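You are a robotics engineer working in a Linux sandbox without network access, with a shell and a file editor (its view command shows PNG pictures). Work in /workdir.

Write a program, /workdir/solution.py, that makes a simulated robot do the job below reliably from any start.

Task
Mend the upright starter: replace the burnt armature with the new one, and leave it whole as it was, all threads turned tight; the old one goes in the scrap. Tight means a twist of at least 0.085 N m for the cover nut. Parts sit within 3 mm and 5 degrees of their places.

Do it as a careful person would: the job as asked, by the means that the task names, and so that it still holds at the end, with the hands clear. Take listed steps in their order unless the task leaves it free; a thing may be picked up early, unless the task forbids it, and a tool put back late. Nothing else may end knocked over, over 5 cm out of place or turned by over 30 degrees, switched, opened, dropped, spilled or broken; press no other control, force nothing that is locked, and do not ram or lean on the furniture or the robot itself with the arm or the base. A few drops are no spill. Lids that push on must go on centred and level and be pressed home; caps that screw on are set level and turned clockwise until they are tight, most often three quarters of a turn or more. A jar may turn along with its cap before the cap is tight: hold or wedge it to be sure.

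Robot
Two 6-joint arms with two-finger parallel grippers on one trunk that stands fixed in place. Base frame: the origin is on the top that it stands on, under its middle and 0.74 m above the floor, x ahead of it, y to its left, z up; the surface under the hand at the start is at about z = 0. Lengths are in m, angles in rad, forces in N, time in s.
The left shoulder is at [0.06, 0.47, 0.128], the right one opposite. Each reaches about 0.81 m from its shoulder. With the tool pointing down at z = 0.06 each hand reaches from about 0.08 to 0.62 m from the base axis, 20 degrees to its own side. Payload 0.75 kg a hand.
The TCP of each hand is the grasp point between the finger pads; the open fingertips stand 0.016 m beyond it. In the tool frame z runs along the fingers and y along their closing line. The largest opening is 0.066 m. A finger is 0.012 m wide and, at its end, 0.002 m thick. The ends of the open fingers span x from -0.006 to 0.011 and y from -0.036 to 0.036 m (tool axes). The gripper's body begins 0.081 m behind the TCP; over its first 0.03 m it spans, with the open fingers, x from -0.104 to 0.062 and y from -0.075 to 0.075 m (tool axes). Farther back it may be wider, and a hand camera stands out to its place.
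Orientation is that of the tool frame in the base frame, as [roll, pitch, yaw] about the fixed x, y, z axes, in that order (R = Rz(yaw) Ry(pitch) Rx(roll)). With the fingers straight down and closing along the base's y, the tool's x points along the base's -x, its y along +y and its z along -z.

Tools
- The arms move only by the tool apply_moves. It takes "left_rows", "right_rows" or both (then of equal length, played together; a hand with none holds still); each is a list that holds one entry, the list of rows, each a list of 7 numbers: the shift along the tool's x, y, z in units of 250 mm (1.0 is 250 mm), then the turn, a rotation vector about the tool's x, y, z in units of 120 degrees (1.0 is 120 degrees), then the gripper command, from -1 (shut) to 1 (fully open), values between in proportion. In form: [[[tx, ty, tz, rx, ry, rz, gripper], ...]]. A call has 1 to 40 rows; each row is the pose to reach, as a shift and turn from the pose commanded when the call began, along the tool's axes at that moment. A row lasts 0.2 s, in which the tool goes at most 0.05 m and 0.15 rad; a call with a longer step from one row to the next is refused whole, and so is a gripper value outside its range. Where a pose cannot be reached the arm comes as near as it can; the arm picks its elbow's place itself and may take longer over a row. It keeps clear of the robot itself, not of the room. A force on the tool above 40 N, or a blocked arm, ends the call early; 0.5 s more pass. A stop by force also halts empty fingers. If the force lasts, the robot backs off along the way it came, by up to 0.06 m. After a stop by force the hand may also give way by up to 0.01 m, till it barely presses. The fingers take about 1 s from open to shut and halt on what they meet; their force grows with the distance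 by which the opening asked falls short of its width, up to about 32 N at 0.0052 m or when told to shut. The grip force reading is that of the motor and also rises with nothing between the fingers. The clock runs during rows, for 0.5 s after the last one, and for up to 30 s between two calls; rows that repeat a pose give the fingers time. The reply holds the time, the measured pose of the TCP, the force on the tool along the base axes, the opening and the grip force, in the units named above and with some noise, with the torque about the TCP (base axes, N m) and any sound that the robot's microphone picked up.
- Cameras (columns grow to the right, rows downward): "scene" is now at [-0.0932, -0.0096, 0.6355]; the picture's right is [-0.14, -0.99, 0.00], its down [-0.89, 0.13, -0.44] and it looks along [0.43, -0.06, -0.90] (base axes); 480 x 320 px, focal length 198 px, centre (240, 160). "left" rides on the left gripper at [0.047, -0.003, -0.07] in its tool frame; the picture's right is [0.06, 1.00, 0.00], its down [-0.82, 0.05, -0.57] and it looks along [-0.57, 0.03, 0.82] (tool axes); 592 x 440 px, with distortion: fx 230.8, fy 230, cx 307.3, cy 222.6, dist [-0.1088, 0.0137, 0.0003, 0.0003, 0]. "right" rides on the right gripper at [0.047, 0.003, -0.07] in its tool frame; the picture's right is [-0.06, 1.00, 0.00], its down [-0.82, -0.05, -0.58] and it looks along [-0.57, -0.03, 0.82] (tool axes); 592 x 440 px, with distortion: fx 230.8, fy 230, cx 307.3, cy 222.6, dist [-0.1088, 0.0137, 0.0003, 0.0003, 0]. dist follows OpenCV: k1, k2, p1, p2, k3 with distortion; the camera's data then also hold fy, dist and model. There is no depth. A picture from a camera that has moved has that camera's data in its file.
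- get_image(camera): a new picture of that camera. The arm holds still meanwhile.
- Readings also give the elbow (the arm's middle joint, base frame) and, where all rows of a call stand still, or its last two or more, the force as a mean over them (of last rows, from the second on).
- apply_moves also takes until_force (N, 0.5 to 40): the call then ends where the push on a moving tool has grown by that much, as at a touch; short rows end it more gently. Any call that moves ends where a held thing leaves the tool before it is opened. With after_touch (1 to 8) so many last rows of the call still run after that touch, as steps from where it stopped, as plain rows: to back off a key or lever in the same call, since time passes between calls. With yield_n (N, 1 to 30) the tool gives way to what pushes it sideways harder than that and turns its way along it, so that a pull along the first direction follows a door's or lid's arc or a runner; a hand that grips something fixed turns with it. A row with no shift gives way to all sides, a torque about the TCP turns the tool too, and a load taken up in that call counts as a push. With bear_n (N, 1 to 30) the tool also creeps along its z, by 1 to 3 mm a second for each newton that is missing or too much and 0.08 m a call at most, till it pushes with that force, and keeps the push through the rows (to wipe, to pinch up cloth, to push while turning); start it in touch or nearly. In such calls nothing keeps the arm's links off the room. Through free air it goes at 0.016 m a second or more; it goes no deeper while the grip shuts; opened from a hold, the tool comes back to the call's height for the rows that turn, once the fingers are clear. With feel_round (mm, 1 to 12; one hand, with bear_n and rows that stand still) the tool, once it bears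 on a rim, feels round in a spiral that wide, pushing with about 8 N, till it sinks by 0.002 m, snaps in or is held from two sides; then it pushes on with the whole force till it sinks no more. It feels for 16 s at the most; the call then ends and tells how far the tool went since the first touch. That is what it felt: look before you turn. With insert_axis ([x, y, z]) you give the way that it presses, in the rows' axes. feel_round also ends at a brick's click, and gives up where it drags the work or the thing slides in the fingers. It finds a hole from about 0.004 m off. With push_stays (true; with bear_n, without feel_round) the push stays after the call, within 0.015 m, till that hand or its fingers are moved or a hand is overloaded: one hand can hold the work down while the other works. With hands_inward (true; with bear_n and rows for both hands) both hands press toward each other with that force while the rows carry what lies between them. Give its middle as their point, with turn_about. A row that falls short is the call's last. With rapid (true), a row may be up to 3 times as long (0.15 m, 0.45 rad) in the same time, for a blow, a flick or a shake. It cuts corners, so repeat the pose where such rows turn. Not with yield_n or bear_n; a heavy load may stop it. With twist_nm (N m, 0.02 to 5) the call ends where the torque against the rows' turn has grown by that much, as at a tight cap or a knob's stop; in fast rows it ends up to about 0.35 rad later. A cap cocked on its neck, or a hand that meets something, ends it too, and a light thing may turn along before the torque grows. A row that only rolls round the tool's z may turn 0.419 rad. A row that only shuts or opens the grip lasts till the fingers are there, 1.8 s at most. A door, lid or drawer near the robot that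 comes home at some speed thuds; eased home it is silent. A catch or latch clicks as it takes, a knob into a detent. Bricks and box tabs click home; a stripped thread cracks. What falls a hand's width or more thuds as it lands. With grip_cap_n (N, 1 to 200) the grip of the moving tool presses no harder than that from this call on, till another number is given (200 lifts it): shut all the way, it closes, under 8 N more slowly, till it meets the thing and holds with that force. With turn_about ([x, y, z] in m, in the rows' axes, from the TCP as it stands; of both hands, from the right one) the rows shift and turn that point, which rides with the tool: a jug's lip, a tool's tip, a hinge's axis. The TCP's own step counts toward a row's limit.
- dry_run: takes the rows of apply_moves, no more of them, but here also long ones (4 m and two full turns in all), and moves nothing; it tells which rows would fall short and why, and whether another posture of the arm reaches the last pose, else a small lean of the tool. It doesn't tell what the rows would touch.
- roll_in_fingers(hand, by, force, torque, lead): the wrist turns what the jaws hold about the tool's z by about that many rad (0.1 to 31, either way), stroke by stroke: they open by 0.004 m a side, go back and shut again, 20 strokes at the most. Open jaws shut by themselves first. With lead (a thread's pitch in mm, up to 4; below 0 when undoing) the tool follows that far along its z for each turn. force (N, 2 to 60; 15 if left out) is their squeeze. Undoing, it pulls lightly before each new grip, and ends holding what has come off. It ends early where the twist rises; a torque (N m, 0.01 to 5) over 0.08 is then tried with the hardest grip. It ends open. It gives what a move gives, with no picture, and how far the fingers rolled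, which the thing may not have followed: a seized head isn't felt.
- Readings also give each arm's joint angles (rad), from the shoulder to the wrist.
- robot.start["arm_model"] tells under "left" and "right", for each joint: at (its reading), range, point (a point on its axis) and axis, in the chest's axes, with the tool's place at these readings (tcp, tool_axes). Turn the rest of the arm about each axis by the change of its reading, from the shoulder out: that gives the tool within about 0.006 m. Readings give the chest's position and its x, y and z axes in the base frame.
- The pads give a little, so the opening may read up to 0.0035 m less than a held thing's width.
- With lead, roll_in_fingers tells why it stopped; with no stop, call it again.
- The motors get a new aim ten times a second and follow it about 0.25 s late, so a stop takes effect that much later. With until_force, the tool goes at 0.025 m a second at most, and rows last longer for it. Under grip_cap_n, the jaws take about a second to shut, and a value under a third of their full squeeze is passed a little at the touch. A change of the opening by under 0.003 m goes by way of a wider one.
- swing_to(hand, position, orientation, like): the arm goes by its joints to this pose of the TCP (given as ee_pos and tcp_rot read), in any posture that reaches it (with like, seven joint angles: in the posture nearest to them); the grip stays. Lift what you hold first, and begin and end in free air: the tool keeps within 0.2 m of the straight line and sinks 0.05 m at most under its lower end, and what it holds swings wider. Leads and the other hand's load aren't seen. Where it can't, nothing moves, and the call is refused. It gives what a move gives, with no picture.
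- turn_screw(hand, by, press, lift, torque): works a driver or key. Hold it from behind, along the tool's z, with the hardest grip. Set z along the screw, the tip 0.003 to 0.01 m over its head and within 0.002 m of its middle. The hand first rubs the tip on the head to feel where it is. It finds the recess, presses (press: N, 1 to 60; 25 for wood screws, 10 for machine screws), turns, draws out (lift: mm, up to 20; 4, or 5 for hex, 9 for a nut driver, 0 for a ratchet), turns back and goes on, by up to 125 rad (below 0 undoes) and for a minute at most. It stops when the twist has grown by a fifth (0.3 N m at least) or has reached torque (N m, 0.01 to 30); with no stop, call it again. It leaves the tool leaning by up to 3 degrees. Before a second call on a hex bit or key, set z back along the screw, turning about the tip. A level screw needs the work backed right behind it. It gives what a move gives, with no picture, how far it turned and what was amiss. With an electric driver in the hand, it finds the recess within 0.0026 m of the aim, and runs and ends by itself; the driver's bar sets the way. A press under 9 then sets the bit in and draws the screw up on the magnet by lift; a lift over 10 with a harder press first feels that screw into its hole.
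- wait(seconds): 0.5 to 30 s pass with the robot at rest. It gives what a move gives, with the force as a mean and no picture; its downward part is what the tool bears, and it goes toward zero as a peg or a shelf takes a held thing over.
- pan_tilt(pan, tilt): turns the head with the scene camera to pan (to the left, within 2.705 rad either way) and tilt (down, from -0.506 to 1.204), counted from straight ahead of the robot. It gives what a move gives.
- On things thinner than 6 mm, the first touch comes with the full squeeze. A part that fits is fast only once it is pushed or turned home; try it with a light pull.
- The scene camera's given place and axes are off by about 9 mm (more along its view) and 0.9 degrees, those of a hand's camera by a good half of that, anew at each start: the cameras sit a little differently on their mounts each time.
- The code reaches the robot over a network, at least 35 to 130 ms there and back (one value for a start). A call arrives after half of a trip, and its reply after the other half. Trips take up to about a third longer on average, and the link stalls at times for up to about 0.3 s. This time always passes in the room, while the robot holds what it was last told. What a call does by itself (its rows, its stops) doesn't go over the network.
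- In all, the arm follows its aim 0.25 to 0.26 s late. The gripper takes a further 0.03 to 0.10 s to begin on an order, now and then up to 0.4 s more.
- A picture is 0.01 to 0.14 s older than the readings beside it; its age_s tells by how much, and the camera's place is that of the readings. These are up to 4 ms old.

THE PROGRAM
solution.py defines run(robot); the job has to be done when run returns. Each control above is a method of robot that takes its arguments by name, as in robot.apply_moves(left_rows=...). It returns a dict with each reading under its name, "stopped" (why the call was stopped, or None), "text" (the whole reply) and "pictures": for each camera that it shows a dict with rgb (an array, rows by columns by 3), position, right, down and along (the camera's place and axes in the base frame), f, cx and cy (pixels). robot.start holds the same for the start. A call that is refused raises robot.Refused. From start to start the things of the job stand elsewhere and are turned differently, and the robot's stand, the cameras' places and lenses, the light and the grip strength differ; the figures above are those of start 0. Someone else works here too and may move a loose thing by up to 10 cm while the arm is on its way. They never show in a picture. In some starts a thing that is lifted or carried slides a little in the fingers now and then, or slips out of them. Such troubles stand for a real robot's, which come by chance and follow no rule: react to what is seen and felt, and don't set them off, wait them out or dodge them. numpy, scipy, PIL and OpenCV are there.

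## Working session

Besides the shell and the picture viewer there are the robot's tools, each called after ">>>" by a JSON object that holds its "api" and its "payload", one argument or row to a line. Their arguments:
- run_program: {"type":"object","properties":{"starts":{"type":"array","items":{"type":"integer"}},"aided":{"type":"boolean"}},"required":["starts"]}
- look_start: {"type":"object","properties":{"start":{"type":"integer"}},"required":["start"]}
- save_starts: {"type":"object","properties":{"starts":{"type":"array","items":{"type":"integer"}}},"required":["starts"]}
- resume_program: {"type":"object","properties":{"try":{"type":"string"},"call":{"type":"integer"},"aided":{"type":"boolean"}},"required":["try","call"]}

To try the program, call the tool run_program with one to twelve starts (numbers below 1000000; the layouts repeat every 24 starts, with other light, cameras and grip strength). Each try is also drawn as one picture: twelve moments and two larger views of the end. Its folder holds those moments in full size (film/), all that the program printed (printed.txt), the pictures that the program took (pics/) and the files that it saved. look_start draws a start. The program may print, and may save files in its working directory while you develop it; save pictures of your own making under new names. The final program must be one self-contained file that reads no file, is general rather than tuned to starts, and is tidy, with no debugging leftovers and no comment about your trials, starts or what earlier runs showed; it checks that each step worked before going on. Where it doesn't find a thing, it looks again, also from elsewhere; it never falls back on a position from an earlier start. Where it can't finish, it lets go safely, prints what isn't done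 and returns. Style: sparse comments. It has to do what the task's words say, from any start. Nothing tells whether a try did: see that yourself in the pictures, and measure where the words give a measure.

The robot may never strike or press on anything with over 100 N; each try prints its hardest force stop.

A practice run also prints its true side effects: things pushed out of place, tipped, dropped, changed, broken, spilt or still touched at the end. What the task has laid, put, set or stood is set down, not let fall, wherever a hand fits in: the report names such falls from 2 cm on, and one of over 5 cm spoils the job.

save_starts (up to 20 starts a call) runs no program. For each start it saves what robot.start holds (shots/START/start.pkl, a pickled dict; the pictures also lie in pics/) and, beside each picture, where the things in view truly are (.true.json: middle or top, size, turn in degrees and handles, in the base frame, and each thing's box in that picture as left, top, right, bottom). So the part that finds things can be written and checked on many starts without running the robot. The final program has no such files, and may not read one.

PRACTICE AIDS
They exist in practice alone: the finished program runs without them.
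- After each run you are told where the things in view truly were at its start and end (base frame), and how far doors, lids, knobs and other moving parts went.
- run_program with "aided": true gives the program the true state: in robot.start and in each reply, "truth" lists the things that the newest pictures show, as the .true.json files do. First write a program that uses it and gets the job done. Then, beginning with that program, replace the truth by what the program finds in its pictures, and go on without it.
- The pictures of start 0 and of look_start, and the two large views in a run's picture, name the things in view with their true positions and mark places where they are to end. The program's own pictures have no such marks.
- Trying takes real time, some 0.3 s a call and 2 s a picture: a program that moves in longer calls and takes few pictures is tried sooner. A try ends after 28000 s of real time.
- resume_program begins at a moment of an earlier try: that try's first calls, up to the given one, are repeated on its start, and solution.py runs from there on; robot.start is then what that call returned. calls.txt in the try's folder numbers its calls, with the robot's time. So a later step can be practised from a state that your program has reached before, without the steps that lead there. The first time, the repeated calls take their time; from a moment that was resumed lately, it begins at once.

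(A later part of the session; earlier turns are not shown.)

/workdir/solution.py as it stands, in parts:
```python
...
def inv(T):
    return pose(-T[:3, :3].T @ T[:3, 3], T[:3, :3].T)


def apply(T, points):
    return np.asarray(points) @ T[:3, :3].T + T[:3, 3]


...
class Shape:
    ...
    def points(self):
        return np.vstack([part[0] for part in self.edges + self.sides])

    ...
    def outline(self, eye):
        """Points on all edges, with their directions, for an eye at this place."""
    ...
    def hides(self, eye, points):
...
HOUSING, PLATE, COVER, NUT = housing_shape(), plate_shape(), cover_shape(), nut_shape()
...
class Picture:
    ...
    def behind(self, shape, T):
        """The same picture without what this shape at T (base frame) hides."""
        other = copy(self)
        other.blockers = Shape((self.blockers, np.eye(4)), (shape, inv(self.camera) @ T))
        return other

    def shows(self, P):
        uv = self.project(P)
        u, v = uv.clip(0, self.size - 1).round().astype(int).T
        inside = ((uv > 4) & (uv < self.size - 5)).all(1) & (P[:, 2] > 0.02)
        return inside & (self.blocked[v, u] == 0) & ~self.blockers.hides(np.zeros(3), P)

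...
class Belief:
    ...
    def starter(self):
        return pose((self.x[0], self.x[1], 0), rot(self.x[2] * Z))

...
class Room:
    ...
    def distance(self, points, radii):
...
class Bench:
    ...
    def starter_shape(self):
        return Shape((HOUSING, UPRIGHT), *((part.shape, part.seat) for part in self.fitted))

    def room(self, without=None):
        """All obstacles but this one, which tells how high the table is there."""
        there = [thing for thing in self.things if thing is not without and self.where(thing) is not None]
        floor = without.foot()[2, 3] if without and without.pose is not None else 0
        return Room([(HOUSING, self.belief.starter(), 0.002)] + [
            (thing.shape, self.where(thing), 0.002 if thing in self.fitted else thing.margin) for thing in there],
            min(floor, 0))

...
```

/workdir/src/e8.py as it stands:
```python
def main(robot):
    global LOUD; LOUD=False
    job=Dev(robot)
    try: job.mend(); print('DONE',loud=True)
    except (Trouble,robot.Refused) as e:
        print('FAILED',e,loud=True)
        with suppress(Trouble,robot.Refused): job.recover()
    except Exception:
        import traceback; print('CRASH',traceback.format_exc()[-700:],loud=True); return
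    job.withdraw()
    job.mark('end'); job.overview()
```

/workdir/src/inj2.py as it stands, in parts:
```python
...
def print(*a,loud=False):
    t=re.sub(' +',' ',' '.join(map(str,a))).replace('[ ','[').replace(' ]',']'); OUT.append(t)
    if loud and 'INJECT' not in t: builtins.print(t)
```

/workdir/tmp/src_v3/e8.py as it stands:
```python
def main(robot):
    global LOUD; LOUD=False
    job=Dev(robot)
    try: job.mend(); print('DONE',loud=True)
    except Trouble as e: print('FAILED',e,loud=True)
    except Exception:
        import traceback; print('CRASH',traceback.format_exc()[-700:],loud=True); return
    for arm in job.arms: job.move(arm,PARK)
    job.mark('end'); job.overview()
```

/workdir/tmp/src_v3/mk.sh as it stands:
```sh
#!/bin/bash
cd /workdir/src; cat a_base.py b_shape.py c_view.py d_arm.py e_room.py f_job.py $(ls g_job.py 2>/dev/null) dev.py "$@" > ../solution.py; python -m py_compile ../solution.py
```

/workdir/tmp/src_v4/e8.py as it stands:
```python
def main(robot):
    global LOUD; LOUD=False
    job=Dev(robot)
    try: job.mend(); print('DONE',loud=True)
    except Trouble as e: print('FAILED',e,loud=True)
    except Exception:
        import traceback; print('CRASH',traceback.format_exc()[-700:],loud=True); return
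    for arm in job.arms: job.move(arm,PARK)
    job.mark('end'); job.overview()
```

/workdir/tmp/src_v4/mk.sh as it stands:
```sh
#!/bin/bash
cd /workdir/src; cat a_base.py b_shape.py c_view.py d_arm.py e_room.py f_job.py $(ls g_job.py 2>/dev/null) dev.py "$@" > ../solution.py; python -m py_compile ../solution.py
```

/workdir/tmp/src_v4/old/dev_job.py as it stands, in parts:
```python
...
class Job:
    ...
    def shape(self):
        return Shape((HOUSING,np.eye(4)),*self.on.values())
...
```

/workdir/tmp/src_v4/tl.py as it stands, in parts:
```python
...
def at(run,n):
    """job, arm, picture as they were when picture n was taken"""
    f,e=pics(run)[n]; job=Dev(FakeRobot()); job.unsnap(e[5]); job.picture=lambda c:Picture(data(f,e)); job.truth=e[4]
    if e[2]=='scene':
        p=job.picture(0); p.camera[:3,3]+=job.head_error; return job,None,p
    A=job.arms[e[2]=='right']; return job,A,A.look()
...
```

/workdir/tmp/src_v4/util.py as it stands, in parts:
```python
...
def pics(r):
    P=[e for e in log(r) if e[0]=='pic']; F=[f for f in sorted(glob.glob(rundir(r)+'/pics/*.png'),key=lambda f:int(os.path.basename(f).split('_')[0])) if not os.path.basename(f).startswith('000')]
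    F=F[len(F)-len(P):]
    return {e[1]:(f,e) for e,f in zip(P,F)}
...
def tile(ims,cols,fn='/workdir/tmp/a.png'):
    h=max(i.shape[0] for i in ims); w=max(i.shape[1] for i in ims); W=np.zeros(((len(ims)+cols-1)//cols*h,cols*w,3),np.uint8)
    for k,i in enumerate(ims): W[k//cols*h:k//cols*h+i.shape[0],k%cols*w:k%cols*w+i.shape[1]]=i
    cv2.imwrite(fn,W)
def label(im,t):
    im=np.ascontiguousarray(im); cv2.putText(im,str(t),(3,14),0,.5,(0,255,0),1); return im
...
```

```bash
cd /workdir/src; cat tl.py; echo ----; cat t52.py; echo ----; cat t45.py; echo ----; cat inj2.py p3.py; echo ----; cat st2.py; echo ---; cat e12.py; echo ---; cat util.py; ls /workdir /workdir/runs 2>/dev/null | head -60
```

```text
from util import *
from solution import *
def rect(pic,T,u,v,o,ur,vr,s=8):
    a=np.arange(ur[0],ur[1],1/s); b=np.arange(vr[1],vr[0],-1/s); P=(np.array(o)+a[None,:,None]*u+b[:,None,None]*v)*MM
    im=cv2.remap(pic.rgb[...,::-1].copy(),pic.project(apply(T,P)).astype(np.float32),None,cv2.INTER_CUBIC); im=(255*(im/255)**.75).astype(np.uint8)
    for x in range(-100,130,10):
        X_=int((x-ur[0])*s); Y_=int((vr[1]-x)*s); cv2.putText(im,str(x),(X_+2,10),0,.35,(0,255,0)); cv2.putText(im,str(x),(0,Y_-2),0,.35,(0,255,0))
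    for x in range(-100,130,5):
        for y in range(-100,170,5): cv2.circle(im,(int((x-ur[0])*s),int((vr[1]-y)*s)),1,(0,255,0),-1)
    return im
class FakeRobot:
    def __init__(s,k=0): s.start=pickle.load(open(f'/workdir/shots/{k%24}/start.pkl','rb'))
def at(run,n):
    """job, arm, picture as they were when picture n was taken"""
    f,e=pics(run)[n]; job=Dev(FakeRobot()); job.unsnap(e[5]); job.picture=lambda c:Picture(data(f,e)); job.truth=e[4]
    if e[2]=='scene':
        p=job.picture(0); p.camera[:3,3]+=job.head_error; return job,None,p
    A=job.arms[e[2]=='right']; return job,A,A.look()
sys.path.insert(0,'/workdir/tools')
from lay2 import things
found=pickle.load(open('/workdir/tmp/found.pkl','rb'))
def layout(k):
    T=things(k); o={}
    for n in ('starter housing','new armature','armature block','scrap tray','starter leaflet'):
        F=found[k,n]; yaw=heading(F[:3,0])
        if n in T:
            y=T[n]['yaw']*DEG+(np.pi/2 if n in('new armature','starter leaflet') else 0); y=yaw+wrap(y-yaw,np.pi); o[n]=pose((*T[n]['centre'][:2],0),rot(y*Z))
            if 'leaf' in n: o[n]=o[n]@pose((-.0965,0,0))
        else: o[n]=pose((*F[:2,3],0),rot(yaw*Z))
    job=Dev(FakeRobot(k)); job.belief.place_starter(o['starter housing'],.001,.01)
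    job.new.pose=o['new armature']@LYING; job.block.pose=o['armature block']; job.tray.pose=o['scrap tray']; job.leaflet.pose=o['starter leaflet']
    return job
----
from tl import *
from builtins import print
import re
ims=[]
for d in sorted(glob.glob('/workdir/runs/%s*'%sys.argv[1])):
    run=os.path.basename(d); P=pics(run); txt=open(d+'/out.txt').read(); name=sys.argv[2]; row=[]
    for m in re.finditer(r'^(\d+) (INJECT .*?\) (\S+)|TROUBLE .*left the tool)',txt,re.M):
        for n in P:
            t=[t for t in P[n][1][4] or [] if name in t['name'] and 'centre' in t]
            if n>int(m[1])+2 and t:
                s=P[n][1][5]['x']; c=np.array(t[0]['centre']); row.append('%s@%s:r%.0f z%.0f t%.0f'%(m[3] or 'nat',m[1],norm(c[:2]-s[:2])*1e3,c[2]*1e3,t[0]['tilt'])); break
    print(run[4:],' | '.join(row))
    n=[n for n in P if P[n][1][2]!='scene'][-1]; ims.append(label(cv2.resize(cv2.imread(P[n][0])[::-1,::-1],None,fx=.8,fy=.8),'%s %d'%(run,n)))
tile(ims,4)
----
from t38 import *
def one(a):
    run,seed,k=a
    job=marked(run,'install %d'%k); part=job.things[k]; rng=np.random.default_rng(seed); p0=part.foot()[:3,3]; p1=job.belief.starter()[:3,3]
    for t in job.others(part): t.margin=0.003
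    room=job.room(part); room.things=[(a,b,c,0) for a,b,c,d in room.things]; room.floor=-1
    while 1:
        p=p0+(p1-p0)*rng.uniform(0,1.2)+np.r_[rng.normal(0,.05,2),0]
        part.pose=pose(p*[1,1,0])@spin(rng.uniform(0,7))@part.rests[1]; P=apply(part.pose,part.shape.points())
        if p[0]>0 and room.distance(P,0*P[:,0])>0: break
    t0=time.time(); gapmm=room.distance(P,0*P[:,0])*1e3
    ok,out=sim(job,part,job.seats(part))
    return run[4:],k,seed,ok,out,p.round(3),round(gapmm,1),round(time.time()-t0)
if __name__=='__main__':
    runs=['023_start%d'%k for k in range(98,108)]+['022_start%d'%k for k in (37,44,45,47)]
    R=Pool(2).map(one,[(r,s+100*i,k) for i,r in enumerate(runs) for s in range(2) for k in (1,2)],1)
    for k in (1,2):
        Q=[x for x in R if x[1]==k]; print(k,sum(x[3] for x in Q),'/',len(Q),np.bincount([len(x[4]) for x in Q if x[3]]),np.percentile([x[-1] for x in Q],[50,90,100]))
    for x in R:
        if not x[3] or len(x[4])>2: print(x)
----
class Inj(Dev):
    inject={}
    def carry(self,arm,places,above=0.0):
        key=(self.things.index(arm.held),'in' if places[0][2,3]>0.026 else 'out')
        if key in self.inject:
            frac=self.inject.pop(key); place=self.choose(arm,places)
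            for o in self.arms:
                if o is not arm and norm(o.q-PARK)>0.2: self.move(o,PARK)
            goal=arm.joints(raised(arm.held.way(place,arm.style,arm.hold)[-1],above))
            stops=self.room().route(arm,goal,arm.opening,arm.burden())
            path=[q for a,b in zip(stops,stops[1:]) if norm(b-a)>1e-4 for q in arm.arc(a,b)]
            k=int(len(path)*frac)
            if k>2: arm.follow(path[:k-2])
            print(self.n,'INJECT',key,frac,(arm.tool()@arm.hold)[:3,3]*1e3,loud=True)
            arm.grip=min(arm.opening+0.012,OPEN)
            arm.follow(path[max(k-2,0):k] or [arm.q],free=False,relax=False)
            arm.fingers(0)
            raise Trouble('injected')
        return super().carry(arm,places,above)
def main(robot):
    global LOUD; LOUD=False
    job=Inj(robot)
    rng=np.random.default_rng(int(abs(np.sum(robot.start['left_ee_pos'])+7*np.sum(robot.start['right_ee_pos']))*1e4))
    part=job.things[WHICH]; steps=job.steps()
    try:
        job.persist(job.survey)
        for s in steps[:FIRST]: job.persist(*s[1:])
        for k in range(ROUNDS):
            if part in job.fitted: job.persist(job.set_aside,part)
            job.inject={(WHICH,'in'):round(rng.uniform(*FRAC),2)}
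            job.persist(job.install,part)
        print('DONE',loud=True)
    except (Trouble,robot.Refused) as e:
        print('FAILED',e,loud=True)
        with suppress(Trouble,robot.Refused): job.recover()
    except Exception:
        import traceback; print('CRASH',traceback.format_exc()[-700:],loud=True); return
    job.withdraw()
    job.mark('end'); job.overview()
def persist(self,step,*arguments):
    self.mark('%s %d'%(step.__name__,self.things.index(arguments[0]) if arguments and arguments[0] in self.things else 0))
    for attempt in range(4):
        try:
            if attempt: self.recover()
            return step(*arguments)
        except (Trouble, self.robot.Refused) as error:
            trouble=error; OUT.append('%d TROUBLE %s'%(self.n,error))
            if 'injected' not in str(error): builtins.print(self.n,error)
    raise trouble
Inj.persist=persist
_p=print
def print(*a,loud=False):
    t=re.sub(' +',' ',' '.join(map(str,a))).replace('[ ','[').replace(' ]',']'); OUT.append(t)
    if loud and 'INJECT' not in t: builtins.print(t)
WHICH,FIRST,ROUNDS,FRAC=2,2,5,(.5,.92)
----
# st2.py run:pic:thing:x:y:step ... -> state.py with states keyed by the robot's time
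from util import *
import base64,zlib
S={}
for a in sys.argv[1:]:
    r,n,k,x,y,step=a.split(':'); L=log(r); s=dict(pics(r)[int(n)][1][5]); s['bare']=[e for e in L if e[0]=='mark'][-1][3]['bare']
    t=[e for e in L if e[0]=='call' and e[1]<int(n)][-1][4]['t']; s['extra']=(int(k),float(x),float(y),int(step))
    S[t]=base64.b64encode(zlib.compress(pickle.dumps(s))).decode()
open('/workdir/src/state.py','w').write('STATES=%r\n'%S); print(list(S))
---
def main(robot):
    global LOUD; LOUD=False
    class R:
        def __getattr__(s,k): return getattr(robot,k)
    r=R(); r.start=robot.start if 'left_joint angles' in robot.start else robot.wait(seconds=0.5)
    job=restore(r,STATES[min(STATES,key=lambda t:abs(t-r.start['t']))]); k,x,y,step=job.extra; part=job.things[k]
    try:
        if k>=0:
            part.pose=pose((x,y,0))@part.rests[0]; job.search(part)
        for s in job.steps()[step:step+STEPS]: job.persist(*s[1:])
        print('DONE',loud=True)
    except (Trouble,robot.Refused) as e: print('FAILED',e,loud=True)
    except Exception:
        import traceback; print('CRASH',traceback.format_exc()[-700:],loud=True); return
    job.withdraw(); job.mark('end'); job.overview()
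STEPS=1
---
import sys,glob,pickle,os,cv2,numpy as np
sys.path.insert(0,'/workdir')
def rundir(r): return sorted(glob.glob(f'/workdir/runs/{r}*'))[0]
def log(r): return pickle.load(open(rundir(r)+'/log.pkl','rb'))
def pics(r):
    P=[e for e in log(r) if e[0]=='pic']; F=[f for f in sorted(glob.glob(rundir(r)+'/pics/*.png'),key=lambda f:int(os.path.basename(f).split('_')[0])) if not os.path.basename(f).startswith('000')]
    F=F[len(F)-len(P):]
    return {e[1]:(f,e) for e,f in zip(P,F)}
def data(f,e): d=dict(e[3]); d['rgb']=cv2.imread(f)[...,::-1].copy(); return d
def tile(ims,cols,fn='/workdir/tmp/a.png'):
    h=max(i.shape[0] for i in ims); w=max(i.shape[1] for i in ims); W=np.zeros(((len(ims)+cols-1)//cols*h,cols*w,3),np.uint8)
    for k,i in enumerate(ims): W[k//cols*h:k//cols*h+i.shape[0],k%cols*w:k%cols*w+i.shape[1]]=i
    cv2.imwrite(fn,W)
def label(im,t):
    im=np.ascontiguousarray(im); cv2.putText(im,str(t),(3,14),0,.5,(0,255,0),1); return im
if __name__=='__main__':
    # util.py run cols scale crop|- n n n ...
    if os.path.exists('/workdir/tmp/a.png'): os.remove('/workdir/tmp/a.png')
    r,cols,s,c=sys.argv[1:5]; P=pics(r); ims=[]
    for n in (sys.argv[5:] or P):
        f,e=P[int(n)]; im=cv2.imread(f)
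        if c!='-': x0,y0,x1,y1=map(int,c.split(',')); im=im[y0:y1,x0:x1]
        im=cv2.resize(im,None,fx=float(s),fy=float(s),interpolation=cv2.INTER_CUBIC if float(s)>1 else cv2.INTER_AREA)
        ims.append(label(im if e[2]=='scene' else im[::-1,::-1],n))
    tile(ims,int(cols))
/workdir:
__pycache__
pics
runs
shots
solution.py
src
start0
tmp
tools

/workdir/runs:
003_start0
004_start0
005_start1
005_start19
005_start3
005_start6
006_start0
007_start0
008_start0
009_start0
010_start0
011_start0
012_start0
012_start14
012_start15
012_start2
013_start0
013_start14
013_start2
014_start0
015_start0
016_start0
017_start0
018_start0
018_start14
018_start15
018_start2
018_start5
018_start9
019_start0
019_start15
019_start9
020_start1
020_start10
020_start11
020_start12
020_start13
020_start16
020_start17
020_start3
020_start4
020_start6
020_start7
020_start8
021_start0
021_start10
021_start16
021_start18
```

```bash
cd /workdir/src; ./mk.sh e8.py; python t52.py 028 "end cover" | cut -c1-220
```

```text
start48 0.87@183:r28 z147 t42 | 0.75@252:r115 z19 t162 | 0.66@365:r93 z18 t163 | 0.66@479:r228 z18 t174
start49 0.55@241:r152 z17 t0 | 0.66@336:r146 z26 t90
start50 0.5@233:r272 z17 t0
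start51 0.6@261:r70 z29 t180 | nat@306:r253 z17 t0 | nat@324:r253 z17 t0 | 0.67@404:r236 z26 t90
start52 0.83@237:r43 z136 t66
start53 0.52@232:r128 z17 t0 | 0.6@301:r101 z23 t15 | 0.59@371:r164 z17 t0 | 0.85@437:r148 z26 t90
start54 0.88@200:r116 z17 t180 | 0.74@316:r315 z17 t0 | 0.64@445:r147 z17 t0 | 0.76@518:r15 z128 t41
start55 0.64@281:r101 z17 t180 | 0.59@379:r130 z17 t180 | 0.89@509:r95 z18 t168
```

```bash
cd /workdir/src; cat t38.py | head -50; for r in 52 54 50; do echo == $r; grep -n "" /workdir/runs/028_start$r/out.txt | tail -32 | cut -c1-170 | grep -v "learn"; done
```

```text
from t25 import marked
from tl import *
import solution,time; solution.LOUD=False
from builtins import print
from multiprocessing import Pool
ROLL=len(sys.argv)>1
def sim(job,part,targets):
    out=[]
    def take(part,places):
        arm,grip,hold,here=job.plan(part,places); arm.held,arm.style,arm.hold=part,grip,hold; arm.q=arm.joints(part.way(here,grip,hold)[-1]); part.pose=None; out.append((job.things.index(part),GR.index(grip))); return arm
    def lay(arm,places):
        part=arm.held; T=job.choose(arm,places); part.pose=flat(part.foot(T))@part.rest(T); arm.held=None
    job.take,job.lay=take,lay
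    class Done(Exception): pass
    def approach(part,places,grips): part.pose=places[0]; out.append('drag'); raise Done
    job.approach=approach
    for i in range(5):
        if job.plan(part,targets): return True,out
        n=len(out)
        with suppress(Done): job.make_way(part,targets)
        if len(out)==n: break
    return False,out
def one(a):
    run,seed=a
    job=marked(run,'install 5'); part=job.new; rng=np.random.default_rng(abs(seed)); p0=part.foot()
    for t in job.others(part): t.margin=0.003
    room=job.room(part); room.things=[(a,b,c,0) for a,b,c,d in room.things]; room.floor=-1
    z=np.linspace(2,110,28); r=np.interp(z,[0,34,43,76,85,102,102.1,113],[5,5,18,18,11,11,4,4])*MM
    while seed>=0:
        d=rng.uniform(.05,.1); a=rng.uniform(0,7)
        part.pose=pose(d*np.array([np.cos(a),np.sin(a),0]))@p0@spin(rng.uniform(-1.6,1.6))@LYING
        if part.foot()[0,3]>-.02 and room.distance(apply(part.pose,z[:,None]*Z*MM),r)>0: break
    if seed>=0 and ROLL:
        u=np.cross(Z,part.pose[:3,2])*rng.choice([-1,1]); P0=part.pose
        for k in range(150):
            T=pose(u*k*MM)@P0
            if room.distance(apply(T,z[:,None]*Z*MM),r)<0: break
            part.pose=T
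        else: return None
        if part.foot()[0,3]<0: return None
    t0=time.time(); f=part.foot()[:3,3]; gapmm=room.distance(apply(part.pose,z[:,None]*Z*MM),r)*1e3
    if seed<0: part.pose=at('023_start97',331)[0].new.pose
    P=part.pose.copy(); ok,out=sim(job,part,job.seats(part))
    return run[4:],seed,ok,out,f.round(3),round(np.degrees(heading(P[:3,2]))),round(gapmm,1),round(time.time()-t0)
if __name__=='__main__':
    print(one(('023_start97',-1)))
    runs=['023_start%d'%k for k in range(96,108)]+['022_start%d'%k for k in (37,41,44,45,47)]+['021_start%d'%k for k in (16,18,19,20,22)]
    R=Pool(os.cpu_count()).map(one,[(r,s+100*i) for i,r in enumerate(runs) for s in range(6)],1)
    R=[x for x in R if x]
    print('drags',sum('drag' in x[3] for x in R),'time',np.percentile([x[-1] for x in R],[50,90,100]),sum(x[2] for x in R),'/',len(R),np.bincount([len(x[3]) for x in R if x[2]]))
== 52
133:291 search end cover 0.46 m 10 [112.85 384.95 39.31] [-162.78 -76.25 -0.43]
134:293 spot end cover 0.20 m 13 [-8.59 20.4 4.64] [0.03 0.06 1.58] 0.41 -1.00
135:293 spot end cover 0.18 m 10 [-11.21 25.89 0.68] [-15.26 -15.9 3.06] 0.51 -0.93
136:293 spot end cover 0.14 m 0 [-0.33 0.01 0.43] [-0.05 0.07 -0.29] 0.66 1.00
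137:293 spot end cover 0.18 m 1 [0.45 0.31 -0.56] [0.28 0.14 2.83] 0.52 -1.00
138:296 search end cover 0.45 m 1 [-192.18 -427.84 0.27] [-0.04 0.02 -52.31]
139:298 spot end cover 0.06 m 2 [1.22 8.6 -0.31] [-0. 0.02 3.59] 0.59 1.00
140:298 spot end cover 0.06 m 2 [-0.59 8.87 -1.55] [0.98 4.76 2.85] 0.61 1.00
141:298 spot end cover 0.06 m 1 [1.05 3.5 -1.19] [-0.01 0. -1.5] 0.65 1.00
142:298 spot end cover 0.08 m 0 [0.14 -0.47 0.83] [0. -0.03 0.18] 0.70 -1.00
143:301 search end cover 0.45 m 4 [-194.48 480.92 1.28] [0.04 -0.03 -113.32]
144:303 spot end cover 0.08 m 2 [6.4 7.48 -0.78] [-0.01 -0.03 -0.07] 0.63 1.00
145:303 spot end cover 0.07 m 14 [-4.97 -17.12 3.25] [8.9 27.12 1.24] 0.64 0.88
146:303 spot end cover 0.06 m 0 [0.07 -1.46 0.13] [-0.03 -0.03 -1.06] 0.64 1.00
147:303 spot end cover 0.07 m 6 [1.47 -18.29 -1.67] [0.02 -0.01 1.9] 0.66 -1.00
148:303 TROUBLE the end cover isn't found
149:308 spot new armature 0.58 m 2 [-0.32 -3.47 -0.69] [-0.4 0.15 2.83] 0.44 -0.01
150:308 spot new armature 0.58 m 1 [0.08 -3.98 0.26] [-1.07 -0.31 3.21] 0.43 -0.02
151:308 spot end cover 0.00 m 0 [0. -0. 0.] [0. -0. -0.] -0.20 1.00
152:308 spot end cover 0.00 m 0 [0. -0. 0.] [0. -0. -0.] -0.20 1.00
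153:308 spot end cover 0.49 m 8 [2.6 9.86 -0.06] [-0.01 -0.05 12.34] 0.49 1.00
154:308 spot end cover 0.56 m 18 [7.06 9.72 0.96] [-0.1 0.03 19.36] 0.41 -1.00
155:308 TROUBLE no hand can move the end cover
156:313 spot new armature 0.58 m 2 [0.29 -4.31 -1.83] [0.3 -0.11 -0.81] 0.68 -0.00
157:313 spot new armature 0.58 m 0 [0.34 -4.08 -1.83] [0.91 0.92 -0.86] 0.68 0.00
158:313 spot end cover 0.22 m 7 [-2.63 -20.81 0.55] [0.01 -0.01 1.55] -0.16 -1.00
159:313 spot end cover 0.44 m 15 [22.25 -28. 6.85] [16.21 9.14 -0.42] 0.48 -0.95
160:313 spot end cover 0.00 m 0 [0. 0. 0.] [0. 0. 0.] 0.98 1.00
161:313 spot end cover 0.68 m 0 [0.39 -0.64 0.5] [-0.03 0.12 -0.92] 0.62 -1.00
162:313 TROUBLE no hand can move the end cover
163:FAILED no hand can move the end cover
164:317 MARK end t 799.3
== 54
300:503 lower l z 8.0 err [-0.1 -0.2 2.5] [-0.1 0. 0.] F [-1.2, 3.6, 7.3] Tz -0.04 op 0.0512
301:504 lower l z 8.0 err [-0. -0.6 5.1] [-0.2 -0. 0.] F [-1.7, 3.6, 10.0] Tz -0.04 op 0.0512
302:505 lower l z 8.1 err [0.3 -2. 7.7] [-0.6 -0.1 0.] F [-0.3, 4.4, 11.7] Tz -0.01 op 0.0512
303:506 lower l z 7.3 err [0.5 -3. 9.5] [-0.9 -0.2 -0.1] F [0.6, -0.2, 14.9] Tz -0.09 op 0.0512
304:510 spot end cover 0.69 m 0 [0.3 -0.3 0.11] [-0.08 -0.01 -0.04] 0.84 1.00
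305:510 MARK install 2 t 1091.6
306:512 spot end cover 0.70 m 0 [0.41 -0.57 0.23] [-0.12 0.01 -0.] 0.86 1.00
307:514 round end cover l z 27.1 err [0.1 -0.2 -0.7] [0. -0.3 -0.4] F [1.9, -3.7, -1.0] Tz -0.02 op 0.0659
308:515 pinched l z 27.3 F [0.9, -2.1, 0.6] Tz 0.01 op 0.0512
309:516 lifted l z 40.0 err [-0.1 1.5 -2.9] [0.6 0.2 -0.1] F [-0.6, 5.4, -2.2] Tz 0.01 op 0.0512
310:517 held end cover 0.66 m 0 [0.76 -0.01 -0.89] [0.01 0.31 -0.43]
311:518 INJECT (2, 'in') 0.76 [325.35 72.09 197.28]
312:520 TROUBLE injected
316:526 spot end cover 0.65 m 48 [-7.17 3.3 -1.08] [-19.11 -36.18 -3.39] 0.84 0.76
317:526 spot end cover 0.66 m 53 [-7.17 3.4 -8.8] [-18.94 -36.33 -3.35] 0.84 0.76
318:526 spot end cover 0.66 m 65 [-7.18 3.53 -16.4] [-18.94 -36.41 -3.53] 0.84 0.75
319:526 spot end cover 0.31 m 42 [-16.06 1.26 -11.97] [-31.64 -3.61 4.67] 0.66 0.85
320:528 spot end cover 0.73 m 0 [-0.32 -0.18 -0.54] [0.03 -0.21 -0.16] 0.86 0.75
321:531 spot end cover 0.73 m 1 [-0.2 -0.64 0.81] [-0.24 -0.01 0.17] 0.74 0.75
322:532 STOPPED stopped in row 9 (left hand): the force on the tool passed its limit at 49 N (the readings are from after the 
323:533 TROUBLE the left arm was stopped in row 9 (left hand): the force on the tool passed its limit at 49 N (the readings are from after the stop)
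324:537 spot end cover 0.70 m 1 [0.63 -0.98 0.46] [-0.14 0.42 1.85] 0.75 0.76
325:538 STOPPED stopped in row 10 (left hand): the force on the tool passed its limit at 49 N (the readings are from after the
326:539 TROUBLE the left arm was stopped in row 10 (left hand): the force on the tool passed its limit at 49 N (the readings are from after the stop)
327:543 spot end cover 0.71 m 1 [0.11 -0.34 -0.16] [0.07 0.41 1.09] 0.86 0.76
328:544 STOPPED stopped in row 9 (left hand): the force on the tool passed its limit at 47 N (the readings are from after the 
329:545 TROUBLE the left arm was stopped in row 9 (left hand): the force on the tool passed its limit at 47 N (the readings are from after the stop)
330:FAILED the left arm was stopped in row 9 (left hand): the force on the tool passed its limit at 47 N (the readings are from after the stop)
331:549 MARK end t 1168.4
== 50
87:233 INJECT (2, 'in') 0.5 [248.49 8.22 149.64]
88:235 TROUBLE injected
90:241 spot end cover 0.25 m 14 [-4.58 11.9 -12.99] [5.17 -1.78 3.44] -0.46 1.00
91:241 spot end cover 0.23 m 20 [-6.5 16.66 -14.44] [7.01 -0.81 4.21] -0.42 0.99
92:241 spot end cover 0.17 m 5 [-5.3 13.99 2.32] [1.78 4.65 2.51] -0.06 1.00
93:241 spot end cover 0.18 m 6 [-5.94 15.79 -3.07] [2.15 4.05 3.38] -0.07 1.00
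94:243 search end cover 0.56 m 9 [30.41 -19.21 10.98] [-0.06 0.02 169.46]
95:246 spot end cover 0.45 m 1 [-1.11 9.22 0.3] [0.03 0.04 0.01] 0.83 1.00
96:246 spot end cover 0.48 m 5 [2.83 16.13 0.56] [9.04 -1.23 -0.04] 0.76 0.99
97:246 spot end cover 0.23 m 2 [1.23 3.26 1.95] [-0.03 0.02 -4.47] 0.42 1.00
98:246 spot end cover 0.53 m 2 [1.82 3.18 0.62] [0.03 0.03 5.93] 0.86 -1.00
99:251 spot cover nut 0.85 m 6 [-13.14 15.4 -0.21] [-0.01 0.06 0.01] -0.03 1.00
100:251 spot cover nut 0.90 m 6 [-13.79 14.63 -0.91] [-2.19 1.66 0.] 0.03 1.00
101:251 spot cover nut 0.85 m 0 [-0.2 -0.18 -0.44] [-0.04 0.07 -0.] 0.09 1.00
102:251 spot cover nut 0.61 m 0 [0.27 -0.15 -0.16] [0.01 0. 2.23] 0.57 -0.14
103:251 spot cover nut 0.53 m 0 [-0.3 -0.3 -0.75] [0.05 -0.01 0.02] 0.36 -1.00
104:251 spot end cover 0.42 m 1 [-2.54 -7.61 0.27] [0.02 0. 3.15] 0.00 -1.00
105:251 spot end cover 0.44 m 2 [-5.95 -10.18 2.02] [4.02 -0.39 -3.49] 0.43 -1.00
106:251 spot end cover 0.29 m 3 [0.44 -0.77 2.98] [0.19 -0.09 -1.71] 0.67 1.00
107:251 spot end cover 0.07 m 5 [-9.4 15.68 -0.99] [-0.01 -0.01 0.29] -0.43 -1.00
108:251 TROUBLE no hand can move the end cover
109:256 spot block 0.85 m 1 [1.73 0.08 0.46] [0.35 -0.05 0.27] 0.85 1.00
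110:256 spot end cover 0.81 m 2 [-1.88 10.75 0.31] [-0.01 -0.01 3.81] 0.62 -1.00
111:256 TROUBLE no hand can move the end cover
112:261 spot end cover 0.67 m 4 [-0.48 -16.37 0.34] [0.02 -0.08 1.07] 0.78 -1.00
113:261 spot end cover 0.00 m 0 [-0. 0. 0.] [0. -0. -0.] -0.09 -1.00
114:261 spot end cover 0.28 m 2 [0.41 -1.4 1.91] [0.25 -0.18 -1.96] 0.92 1.00
115:261 spot end cover 0.34 m 1 [1.38 -2.24 0.86] [0.01 -0.04 4.44] 0.00 -1.00
116:261 TROUBLE no hand can move the end cover
117:FAILED no hand can move the end cover
118:265 MARK end t 636.7
```

```bash
cd /workdir/src; python - <<'E'
from util import *
ims=[]
for r,ns in (('028_start50',(243,246,251,256,261)),('028_start54',(526,531,537)),('028_start52',None)):
    P=pics(r)
    if ns is None: ns=[n for n in P if n>237][:1]
    for n in ns:
        f,e=P[n]; im=cv2.imread(f)[::-1,::-1]; ims.append(label(im,'%s %d'%(r[4:],n)))
        print(r,n,[(t['name'],np.round(t['centre'],3).tolist(),t['yaw'],t['tilt']) for t in e[4] if 'end cover' in t['name'] and 'centre' in t])
tile(ims,3)
E
```

```text
028_start50 243 [('starter end cover', [0.058, 0.101, 0.017], 154.0, 0)]
028_start50 246 [('starter end cover', [0.058, 0.101, 0.017], 154.0, 0)]
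028_start50 251 [('starter end cover', [0.058, 0.101, 0.017], 154.0, 0)]
028_start50 256 [('starter end cover', [0.058, 0.101, 0.017], 154.0, 0)]
028_start50 261 [('starter end cover', [0.058, 0.101, 0.017], 154.0, 0)]
028_start54 526 [('starter end cover', [0.331, 0.068, 0.128], -118.0, 41)]
028_start54 531 [('starter end cover', [0.331, 0.068, 0.128], -117.0, 41)]
028_start54 537 [('starter end cover', [0.331, 0.066, 0.128], -116.0, 41)]
028_start52 244 [('starter end cover', [0.336, -0.058, 0.136], 52.0, 66)]
```

View /workdir/tmp/a.png

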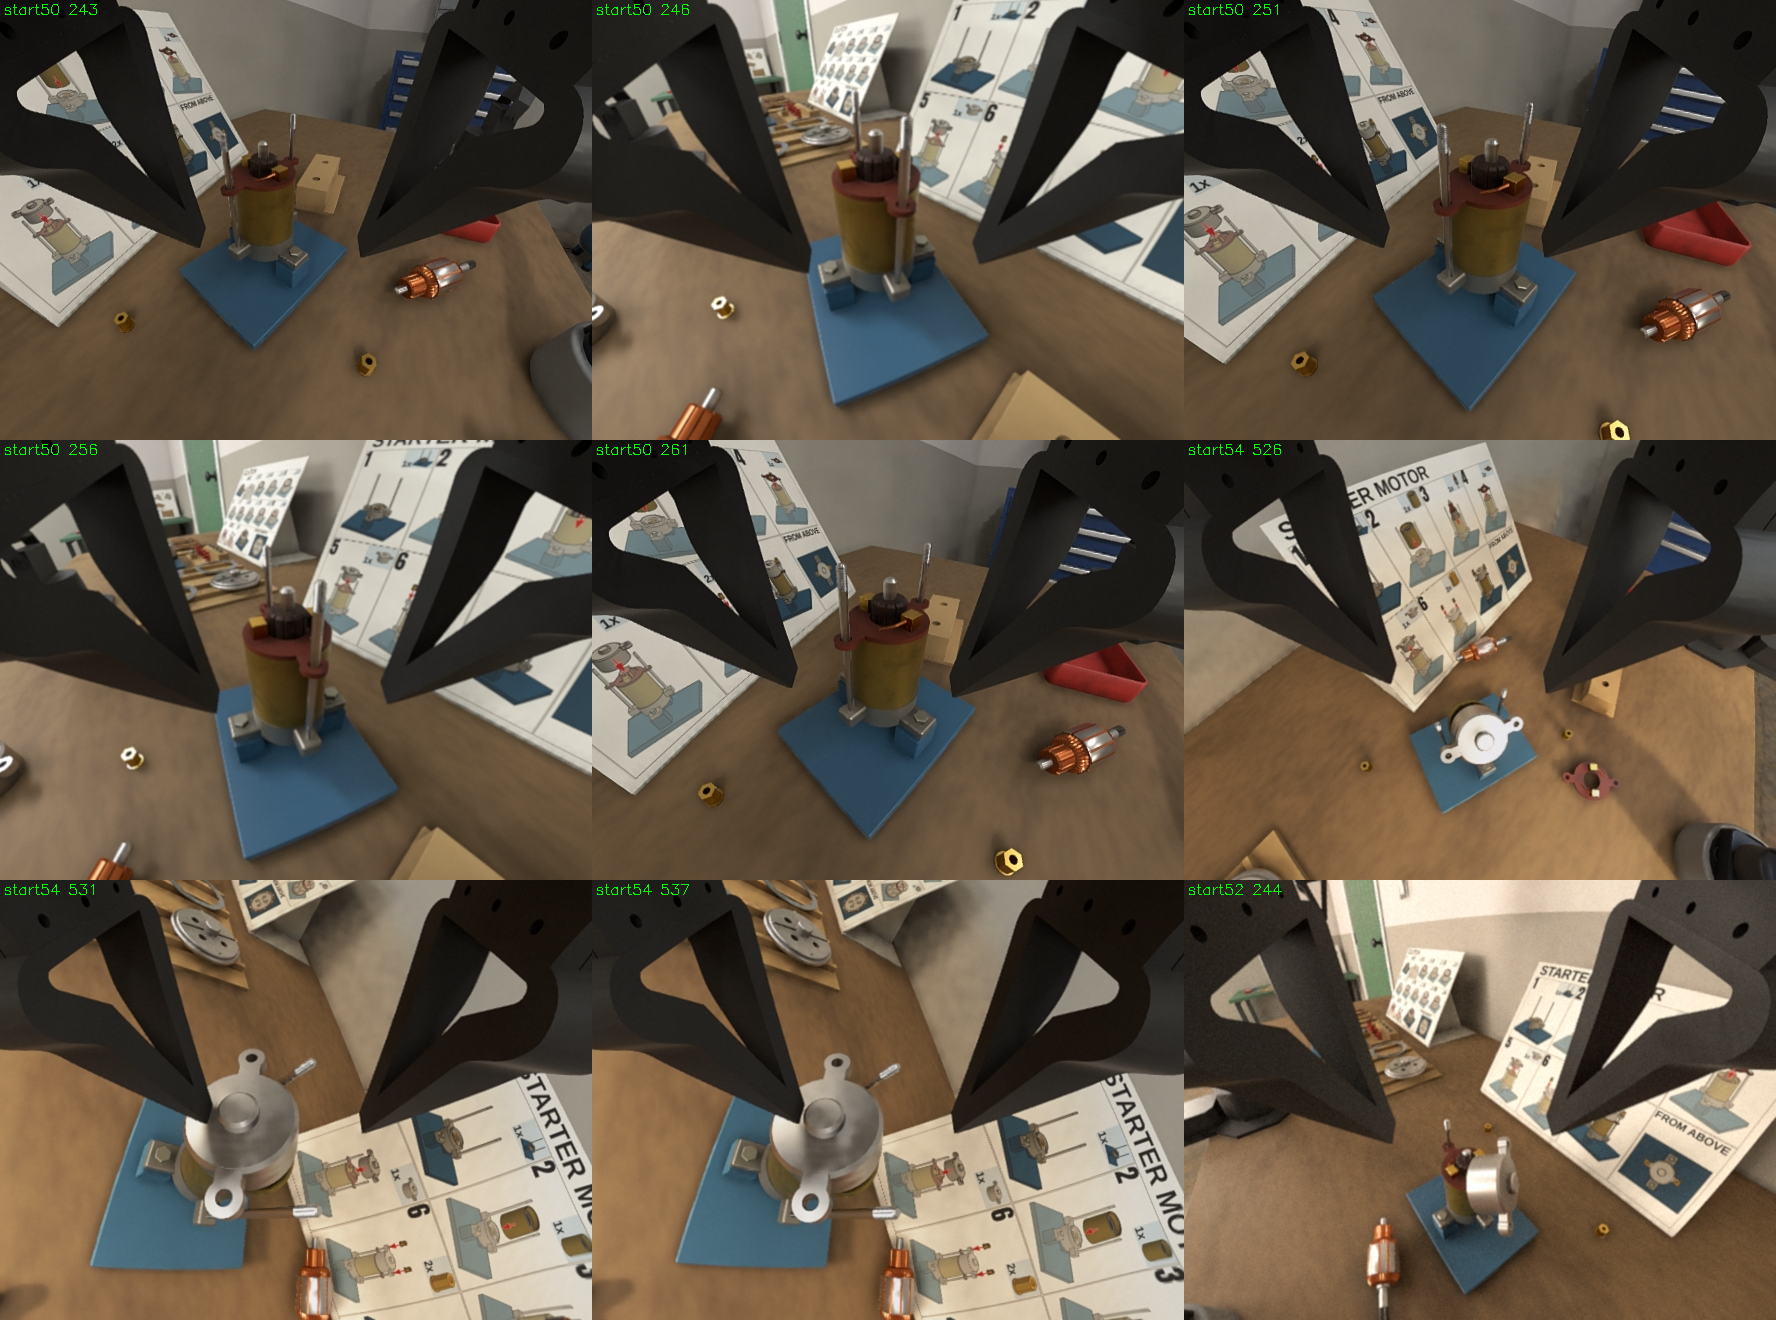

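```bash
cd /workdir/src; python - <<'E'
from tl import *
from builtins import print
P=pics('028_start54'); last=None
for n,(f,e) in P.items():
    t=[(np.round(t['centre'],3).tolist(),t['tilt']) for t in e[4] or [] if 'brush' in t['name'] and 'centre' in t]
    if t and t!=last: print(n,t); last=t
import solution; solution.LOUD=False
def vis(p,shape,T):
    T=inv(p.camera)@T; eye=inv(T)[:3,3]; Q=shape.outline(eye)[0]; Q=Q[~shape.hides(eye,Q)]; return p.shows(apply(T,Q)).mean()
for n in (246,251,256,261):
    job,A,p=at('028_start50',n); T=job.cover.pose; q=p.behind(job.starter_shape(),job.belief.starter()); r=job.room(job.cover); r.things=[(a,b,c,0) for a,b,c,d in r.things]; r.floor=-1; Q=apply(T,COVER.points())
    print(n,T[:3,3],vis(q,COVER,T),r.distance(Q,0*Q[:,0]))
E
grep -n "" /workdir/runs/028_start54/out.txt | sed -n '225,292p' | cut -c1-150 | grep -v "learn\|lower"
```

```text
6 [([0.348, 0.058, 0.118], 0)]
208 [([0.347, 0.059, 0.118], 0)]
282 [([0.348, 0.058, 0.118], 0)]
295 [([0.35, 0.057, 0.164], 0)]
297 [([0.187, 0.002, 0.033], 1)]
306 [([0.185, -0.004, 0.008], 0)]
315 [([0.184, -0.002, 0.008], 0)]
430 [([0.185, -0.006, 0.008], 0)]
444 [([0.185, -0.004, 0.008], 0)]
510 [([0.185, -0.006, 0.008], 0)]
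517 [([0.185, -0.005, 0.008], 0)]
246 [ 0.32 -0.    0.01] 0.40863787375415284 -0.009783692416207052
251 [0.32 0.01 0.05] 0.4205128205128205 -0.010901987630734793
256 [0.32 0.01 0.05] 0.33043478260869563 -0.010631791115799254
261 [0.32 0.02 0.05] 0.4213197969543147 -0.010318947963742664
231:400 held end cover 0.62 m 0 [0.02 0.05 -0.02] [-0.09 0.07 0.03]
232:400 short -2.5 l z 114.5 F [6.3, -8.8, 7.4] Tz 0.09 op 0.0512
234:404 seated end cover 0.60 m 1 [0.07 -0.05 -2.95] [-0.2 0.11 0.11]
235:404 MARK set_aside 2 t 894.9
237:415 round end cover l z 137.7 err [0. 0.3 0.7] [0.2 -0. -0.] F [-0.4, 0.6, -1.6] Tz -0.08 op 0.0659
238:416 pinched l z 138.0 F [-0.7, 1.8, 0.5] Tz -0.04 op 0.0512
239:417 lifted l z 163.7 err [-1. 0.5 -1.3] [0.1 0.2 -0.] F [-0.1, 0.7, -0.8] Tz 0.03 op 0.0512
240:418 held end cover 0.62 m 1 [0.11 -0.09 2.38] [0.05 0.22 -0.03]
241:420 held end cover 0.64 m 0 [-0.04 0.04 0.02] [-0.11 -0.03 0.]
247:430 spot end cover 0.70 m 0 [0.11 0.78 0.66] [-0.01 0.06 -0.13] 0.84 1.00
248:430 MARK install 2 t 942.4
249:432 spot end cover 0.67 m 0 [0.48 -0.84 -0.23] [-0.14 -0.02 0.02] 0.82 1.00
250:432 spot end cover 0.67 m 0 [0.48 -0.87 -0.24] [-0.2 -0.03 0.03] 0.82 1.00
251:432 spot end cover 0.67 m 0 [0. -0.01 -0.01] [-0.03 -0. 0.] 0.82 1.00
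252:432 spot end cover 0.41 m 0 [0.04 0.04 -0.2] [-0.02 -0.09 0.12] 0.72 -1.00
253:441 round end cover l z 28.4 err [-0.2 -0.4 0.7] [-0. 0.1 0.1] F [1.3, -4.5, -0.4] Tz 0.08 op 0.0659
254:442 pinched l z 28.5 F [-0.6, 2.9, -0.4] Tz 0.03 op 0.0512
255:443 lifted l z 40.6 err [-0.7 1.1 -2.2] [0.3 0.2 0.] F [1.0, -3.2, -1.1] Tz 0.03 op 0.0512
256:444 held end cover 0.63 m 0 [-0.3 -0.02 0.31] [-0.01 -0.04 0.03]
257:445 INJECT (2, 'in') 0.64 [294.25 51.39 167.53]
258:447 TROUBLE injected
260:453 spot end cover 0.36 m 22 [-4.36 10.89 -13.37] [12.6 4.42 9.16] 0.15 0.97
261:453 spot end cover 0.35 m 31 [-4.89 12.81 -17.09] [14.26 4.53 9.33] 0.20 0.97
262:453 spot end cover 0.23 m 10 [-0.25 2.05 4.08] [-4.62 -12.07 -10.32] 0.04 0.97
263:453 spot end cover 0.26 m 7 [-0.95 2.72 -0.24] [-6.47 -14.45 -2.96] 0.06 0.96
264:455 search end cover 0.78 m 3 [35.99 135.64 0.91] [0.01 0.04 -100.21]
265:457 spot end cover 0.65 m 0 [-0.12 -0.17 -1.01] [0.02 0.03 -0.09] 0.81 1.00
266:457 spot end cover 0.65 m 0 [-0.13 -0.17 -1.02] [0.03 0.05 -0.09] 0.81 1.00
267:457 spot end cover 0.65 m 0 [-0. -0. -0.01] [0. 0. -0.01] 0.81 1.00
268:457 spot end cover 0.38 m 17 [1.1 -1.44 -7.92] [0.05 -0. -5.01] 0.52 -1.00
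269:460 spot end cover 0.61 m 0 [-0.26 0.15 -0.04] [-0.03 0.19 -0.09] 0.74 1.00
270:460 spot end cover 0.61 m 0 [-0.34 0.16 -0.04] [-0.01 0.36 -0.08] 0.74 1.00
271:460 spot end cover 0.61 m 0 [-0.03 0. 0.01] [0.01 0.07 -0.] 0.74 1.00
272:460 spot end cover 0.28 m 0 [-0.03 0.05 -0.2] [0.2 0.07 -0.34] 0.66 -1.00
273:466 round end cover l z 19.5 err [0.4 0.2 -0.4] [0.1 -0.3 0.1] F [1.2, 0.7, -0.9] Tz -0.07 op 0.0659
274:467 pinched l z 19.8 F [-0.5, 1.6, 0.5] Tz -0.08 op 0.0512
275:468 lifted l z 33.5 err [-2.6 0.2 -1.3] [0.2 0.4 0.2] F [-1.1, 2.7, -3.0] Tz 0.0 op 0.0512
276:469 held end cover 0.63 m 0 [-0.63 0.02 -0.46] [-0.09 -0.08 0.12]
277:471 held end cover 0.62 m 0 [0.04 -0.13 -0.02] [0.19 0.04 0.02]
279:473 held end cover 0.64 m 0 [-0.01 -0.02 0.02] [0.04 -0. -0.]
281:478 aimed l z 139.5 err [-0.3 0. -0.5] [0.4 -0.2 -0.1] F [-0.1, 1.2, -1.9] Tz 0.03 op 0.0512
289:486 held end cover 0.62 m 0 [0.01 0.06 0.01] [-0.05 0.26 0.07]
290:486 short -2.8 l z 114.2 F [4.1, -6.5, 9.9] Tz 0.01 op 0.0512
292:490 seated end cover 0.61 m 1 [0.16 -0.31 -2.66] [-0.32 0.09 -0.08]
```

```bash
cd /workdir/src; awk '$1>=262 && $1<=308' /workdir/runs/028_start54/out.txt | cut -c1-150 | grep -v "learn"; python util.py 028_start54 3 0.8 - 282 295 297 306
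```

```text
262 held end cover 0.66 m 1 [1.04 0.01 -1.02] [0.29 -0.01 0.03]
264 held end cover 0.61 m 0 [0.04 -0.09 -0.03] [0.12 0.01 -0.02]
266 held end cover 0.63 m 0 [0.04 -0.14 -0.] [0.11 0.06 -0.03]
274 aimed l z 140.9 err [0.1 -0.4 0.9] [-0.2 -0. -0.1] F [1.1, -2.1, -0.7] Tz 0.06 op 0.0512
275 lower l z 139.8 err [1.1 -1.6 3.3] [-0.5 -0.3 0.] F [2.3, -4.8, 1.7] Tz 0.0 op 0.0512
276 lower l z 133.0 err [1.2 -0.3 0.9] [-0.3 -0.3 0.1] F [-0.1, 0.8, 1.8] Tz 0.05 op 0.0512
277 lower l z 130.8 err [1.4 -0.3 3.2] [-0.3 -0.4 0.1] F [0.7, 0.4, 4.0] Tz 0.05 op 0.0512
278 lower l z 126.0 err [0.9 -0.2 2.8] [-0.2 -0.2 0.] F [1.0, -1.1, 2.6] Tz 0.15 op 0.0512
279 lower l z 120.8 err [0.9 -0.3 2.] [-0.3 -0.3 0.] F [0.8, -0.3, 2.0] Tz 0.09 op 0.0512
280 lower l z 118.0 err [1.3 -0.3 3.6] [-0.2 -0.3 0.1] F [1.9, -0.4, 4.0] Tz -0.08 op 0.0512
281 lower l z 116.6 err [1.1 -0.8 6.7] [-0.7 -0.3 0.] F [4.5, -3.8, 10.5] Tz 0.05 op 0.0512
282 held end cover 0.62 m 0 [-0.25 0.08 -0.08] [-0.26 -0.9 0.07]
282 short -0.3 l z 116.7 F [4.5, -3.8, 10.5] Tz 0.05 op 0.0512
286 seated end cover 0.62 m 0 [0.4 -0.29 -0.23] [0.05 0.02 0.01]
286 MARK set_aside 2 t 599.0
292 round end cover l z 137.6 err [-0.6 0. 0.6] [0.1 -0. 0.] F [-2.9, 4.0, -2.1] Tz 0.11 op 0.0659
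293 pinched l z 137.6 F [-4.1, 5.9, -0.9] Tz 0.0 op 0.0512
294 lifted l z 164.0 err [1.8 -0.2 -1.] [0.1 -0.1 0.] F [5.2, -7.5, 2.3] Tz 0.0 op 0.0512
295 held end cover 0.62 m 0 [0.36 -0.15 0.7] [0.18 0.47 -0.1]
297 held end cover 0.63 m 0 [-0.17 0.1 0.08] [-0.17 -0.22 0.07]
299 lower l z 7.3 err [0.1 -0.8 2.5] [-0.2 0. 0.] F [-0.4, 1.3, 5.7] Tz 0.0 op 0.0512
300 lower l z 7.3 err [0.1 -0.8 5.5] [-0.3 -0. 0.] F [-0.4, 2.2, 9.2] Tz -0.03 op 0.0512
301 lower l z 7.3 err [0.4 -1.9 8.4] [-0.6 -0.1 0.] F [0.4, -1.2, 12.4] Tz -0.02 op 0.0512
302 lower l z 7.0 err [0.7 -3.5 11.1] [-1. -0.2 0.] F [-0.9, 0.2, 15.5] Tz -0.01 op 0.0512
306 spot end cover 0.66 m 0 [-0.04 0. 0.49] [-0.09 0.16 0.08] 0.83 1.00
306 spot end cover 0.66 m 0 [-0.07 -0. 0.5] [-0.1 0.22 0.06] 0.83 1.00
306 spot end cover 0.66 m 0 [-0.01 -0.01 0.01] [-0.02 0.02 -0.] 0.83 1.00
306 spot end cover 0.42 m 0 [0.02 0.03 -0.17] [0.04 -0.06 -0.] 0.70 -1.00
306 MARK install 2 t 636.7
308 spot end cover 0.68 m 0 [0.22 -0.19 -0.3] [-0.06 0.02 -0.02] 0.86 1.00
308 spot end cover 0.68 m 0 [0.22 -0.2 -0.31] [-0.08 0.02 -0.02] 0.86 1.00
308 spot end cover 0.68 m 0 [-0.01 -0.01 -0.] [-0.02 0.02 0.] 0.86 1.00
308 spot end cover 0.41 m 0 [0.02 0.03 -0.2] [-0. -0.07 0.03] 0.69 -1.00
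```

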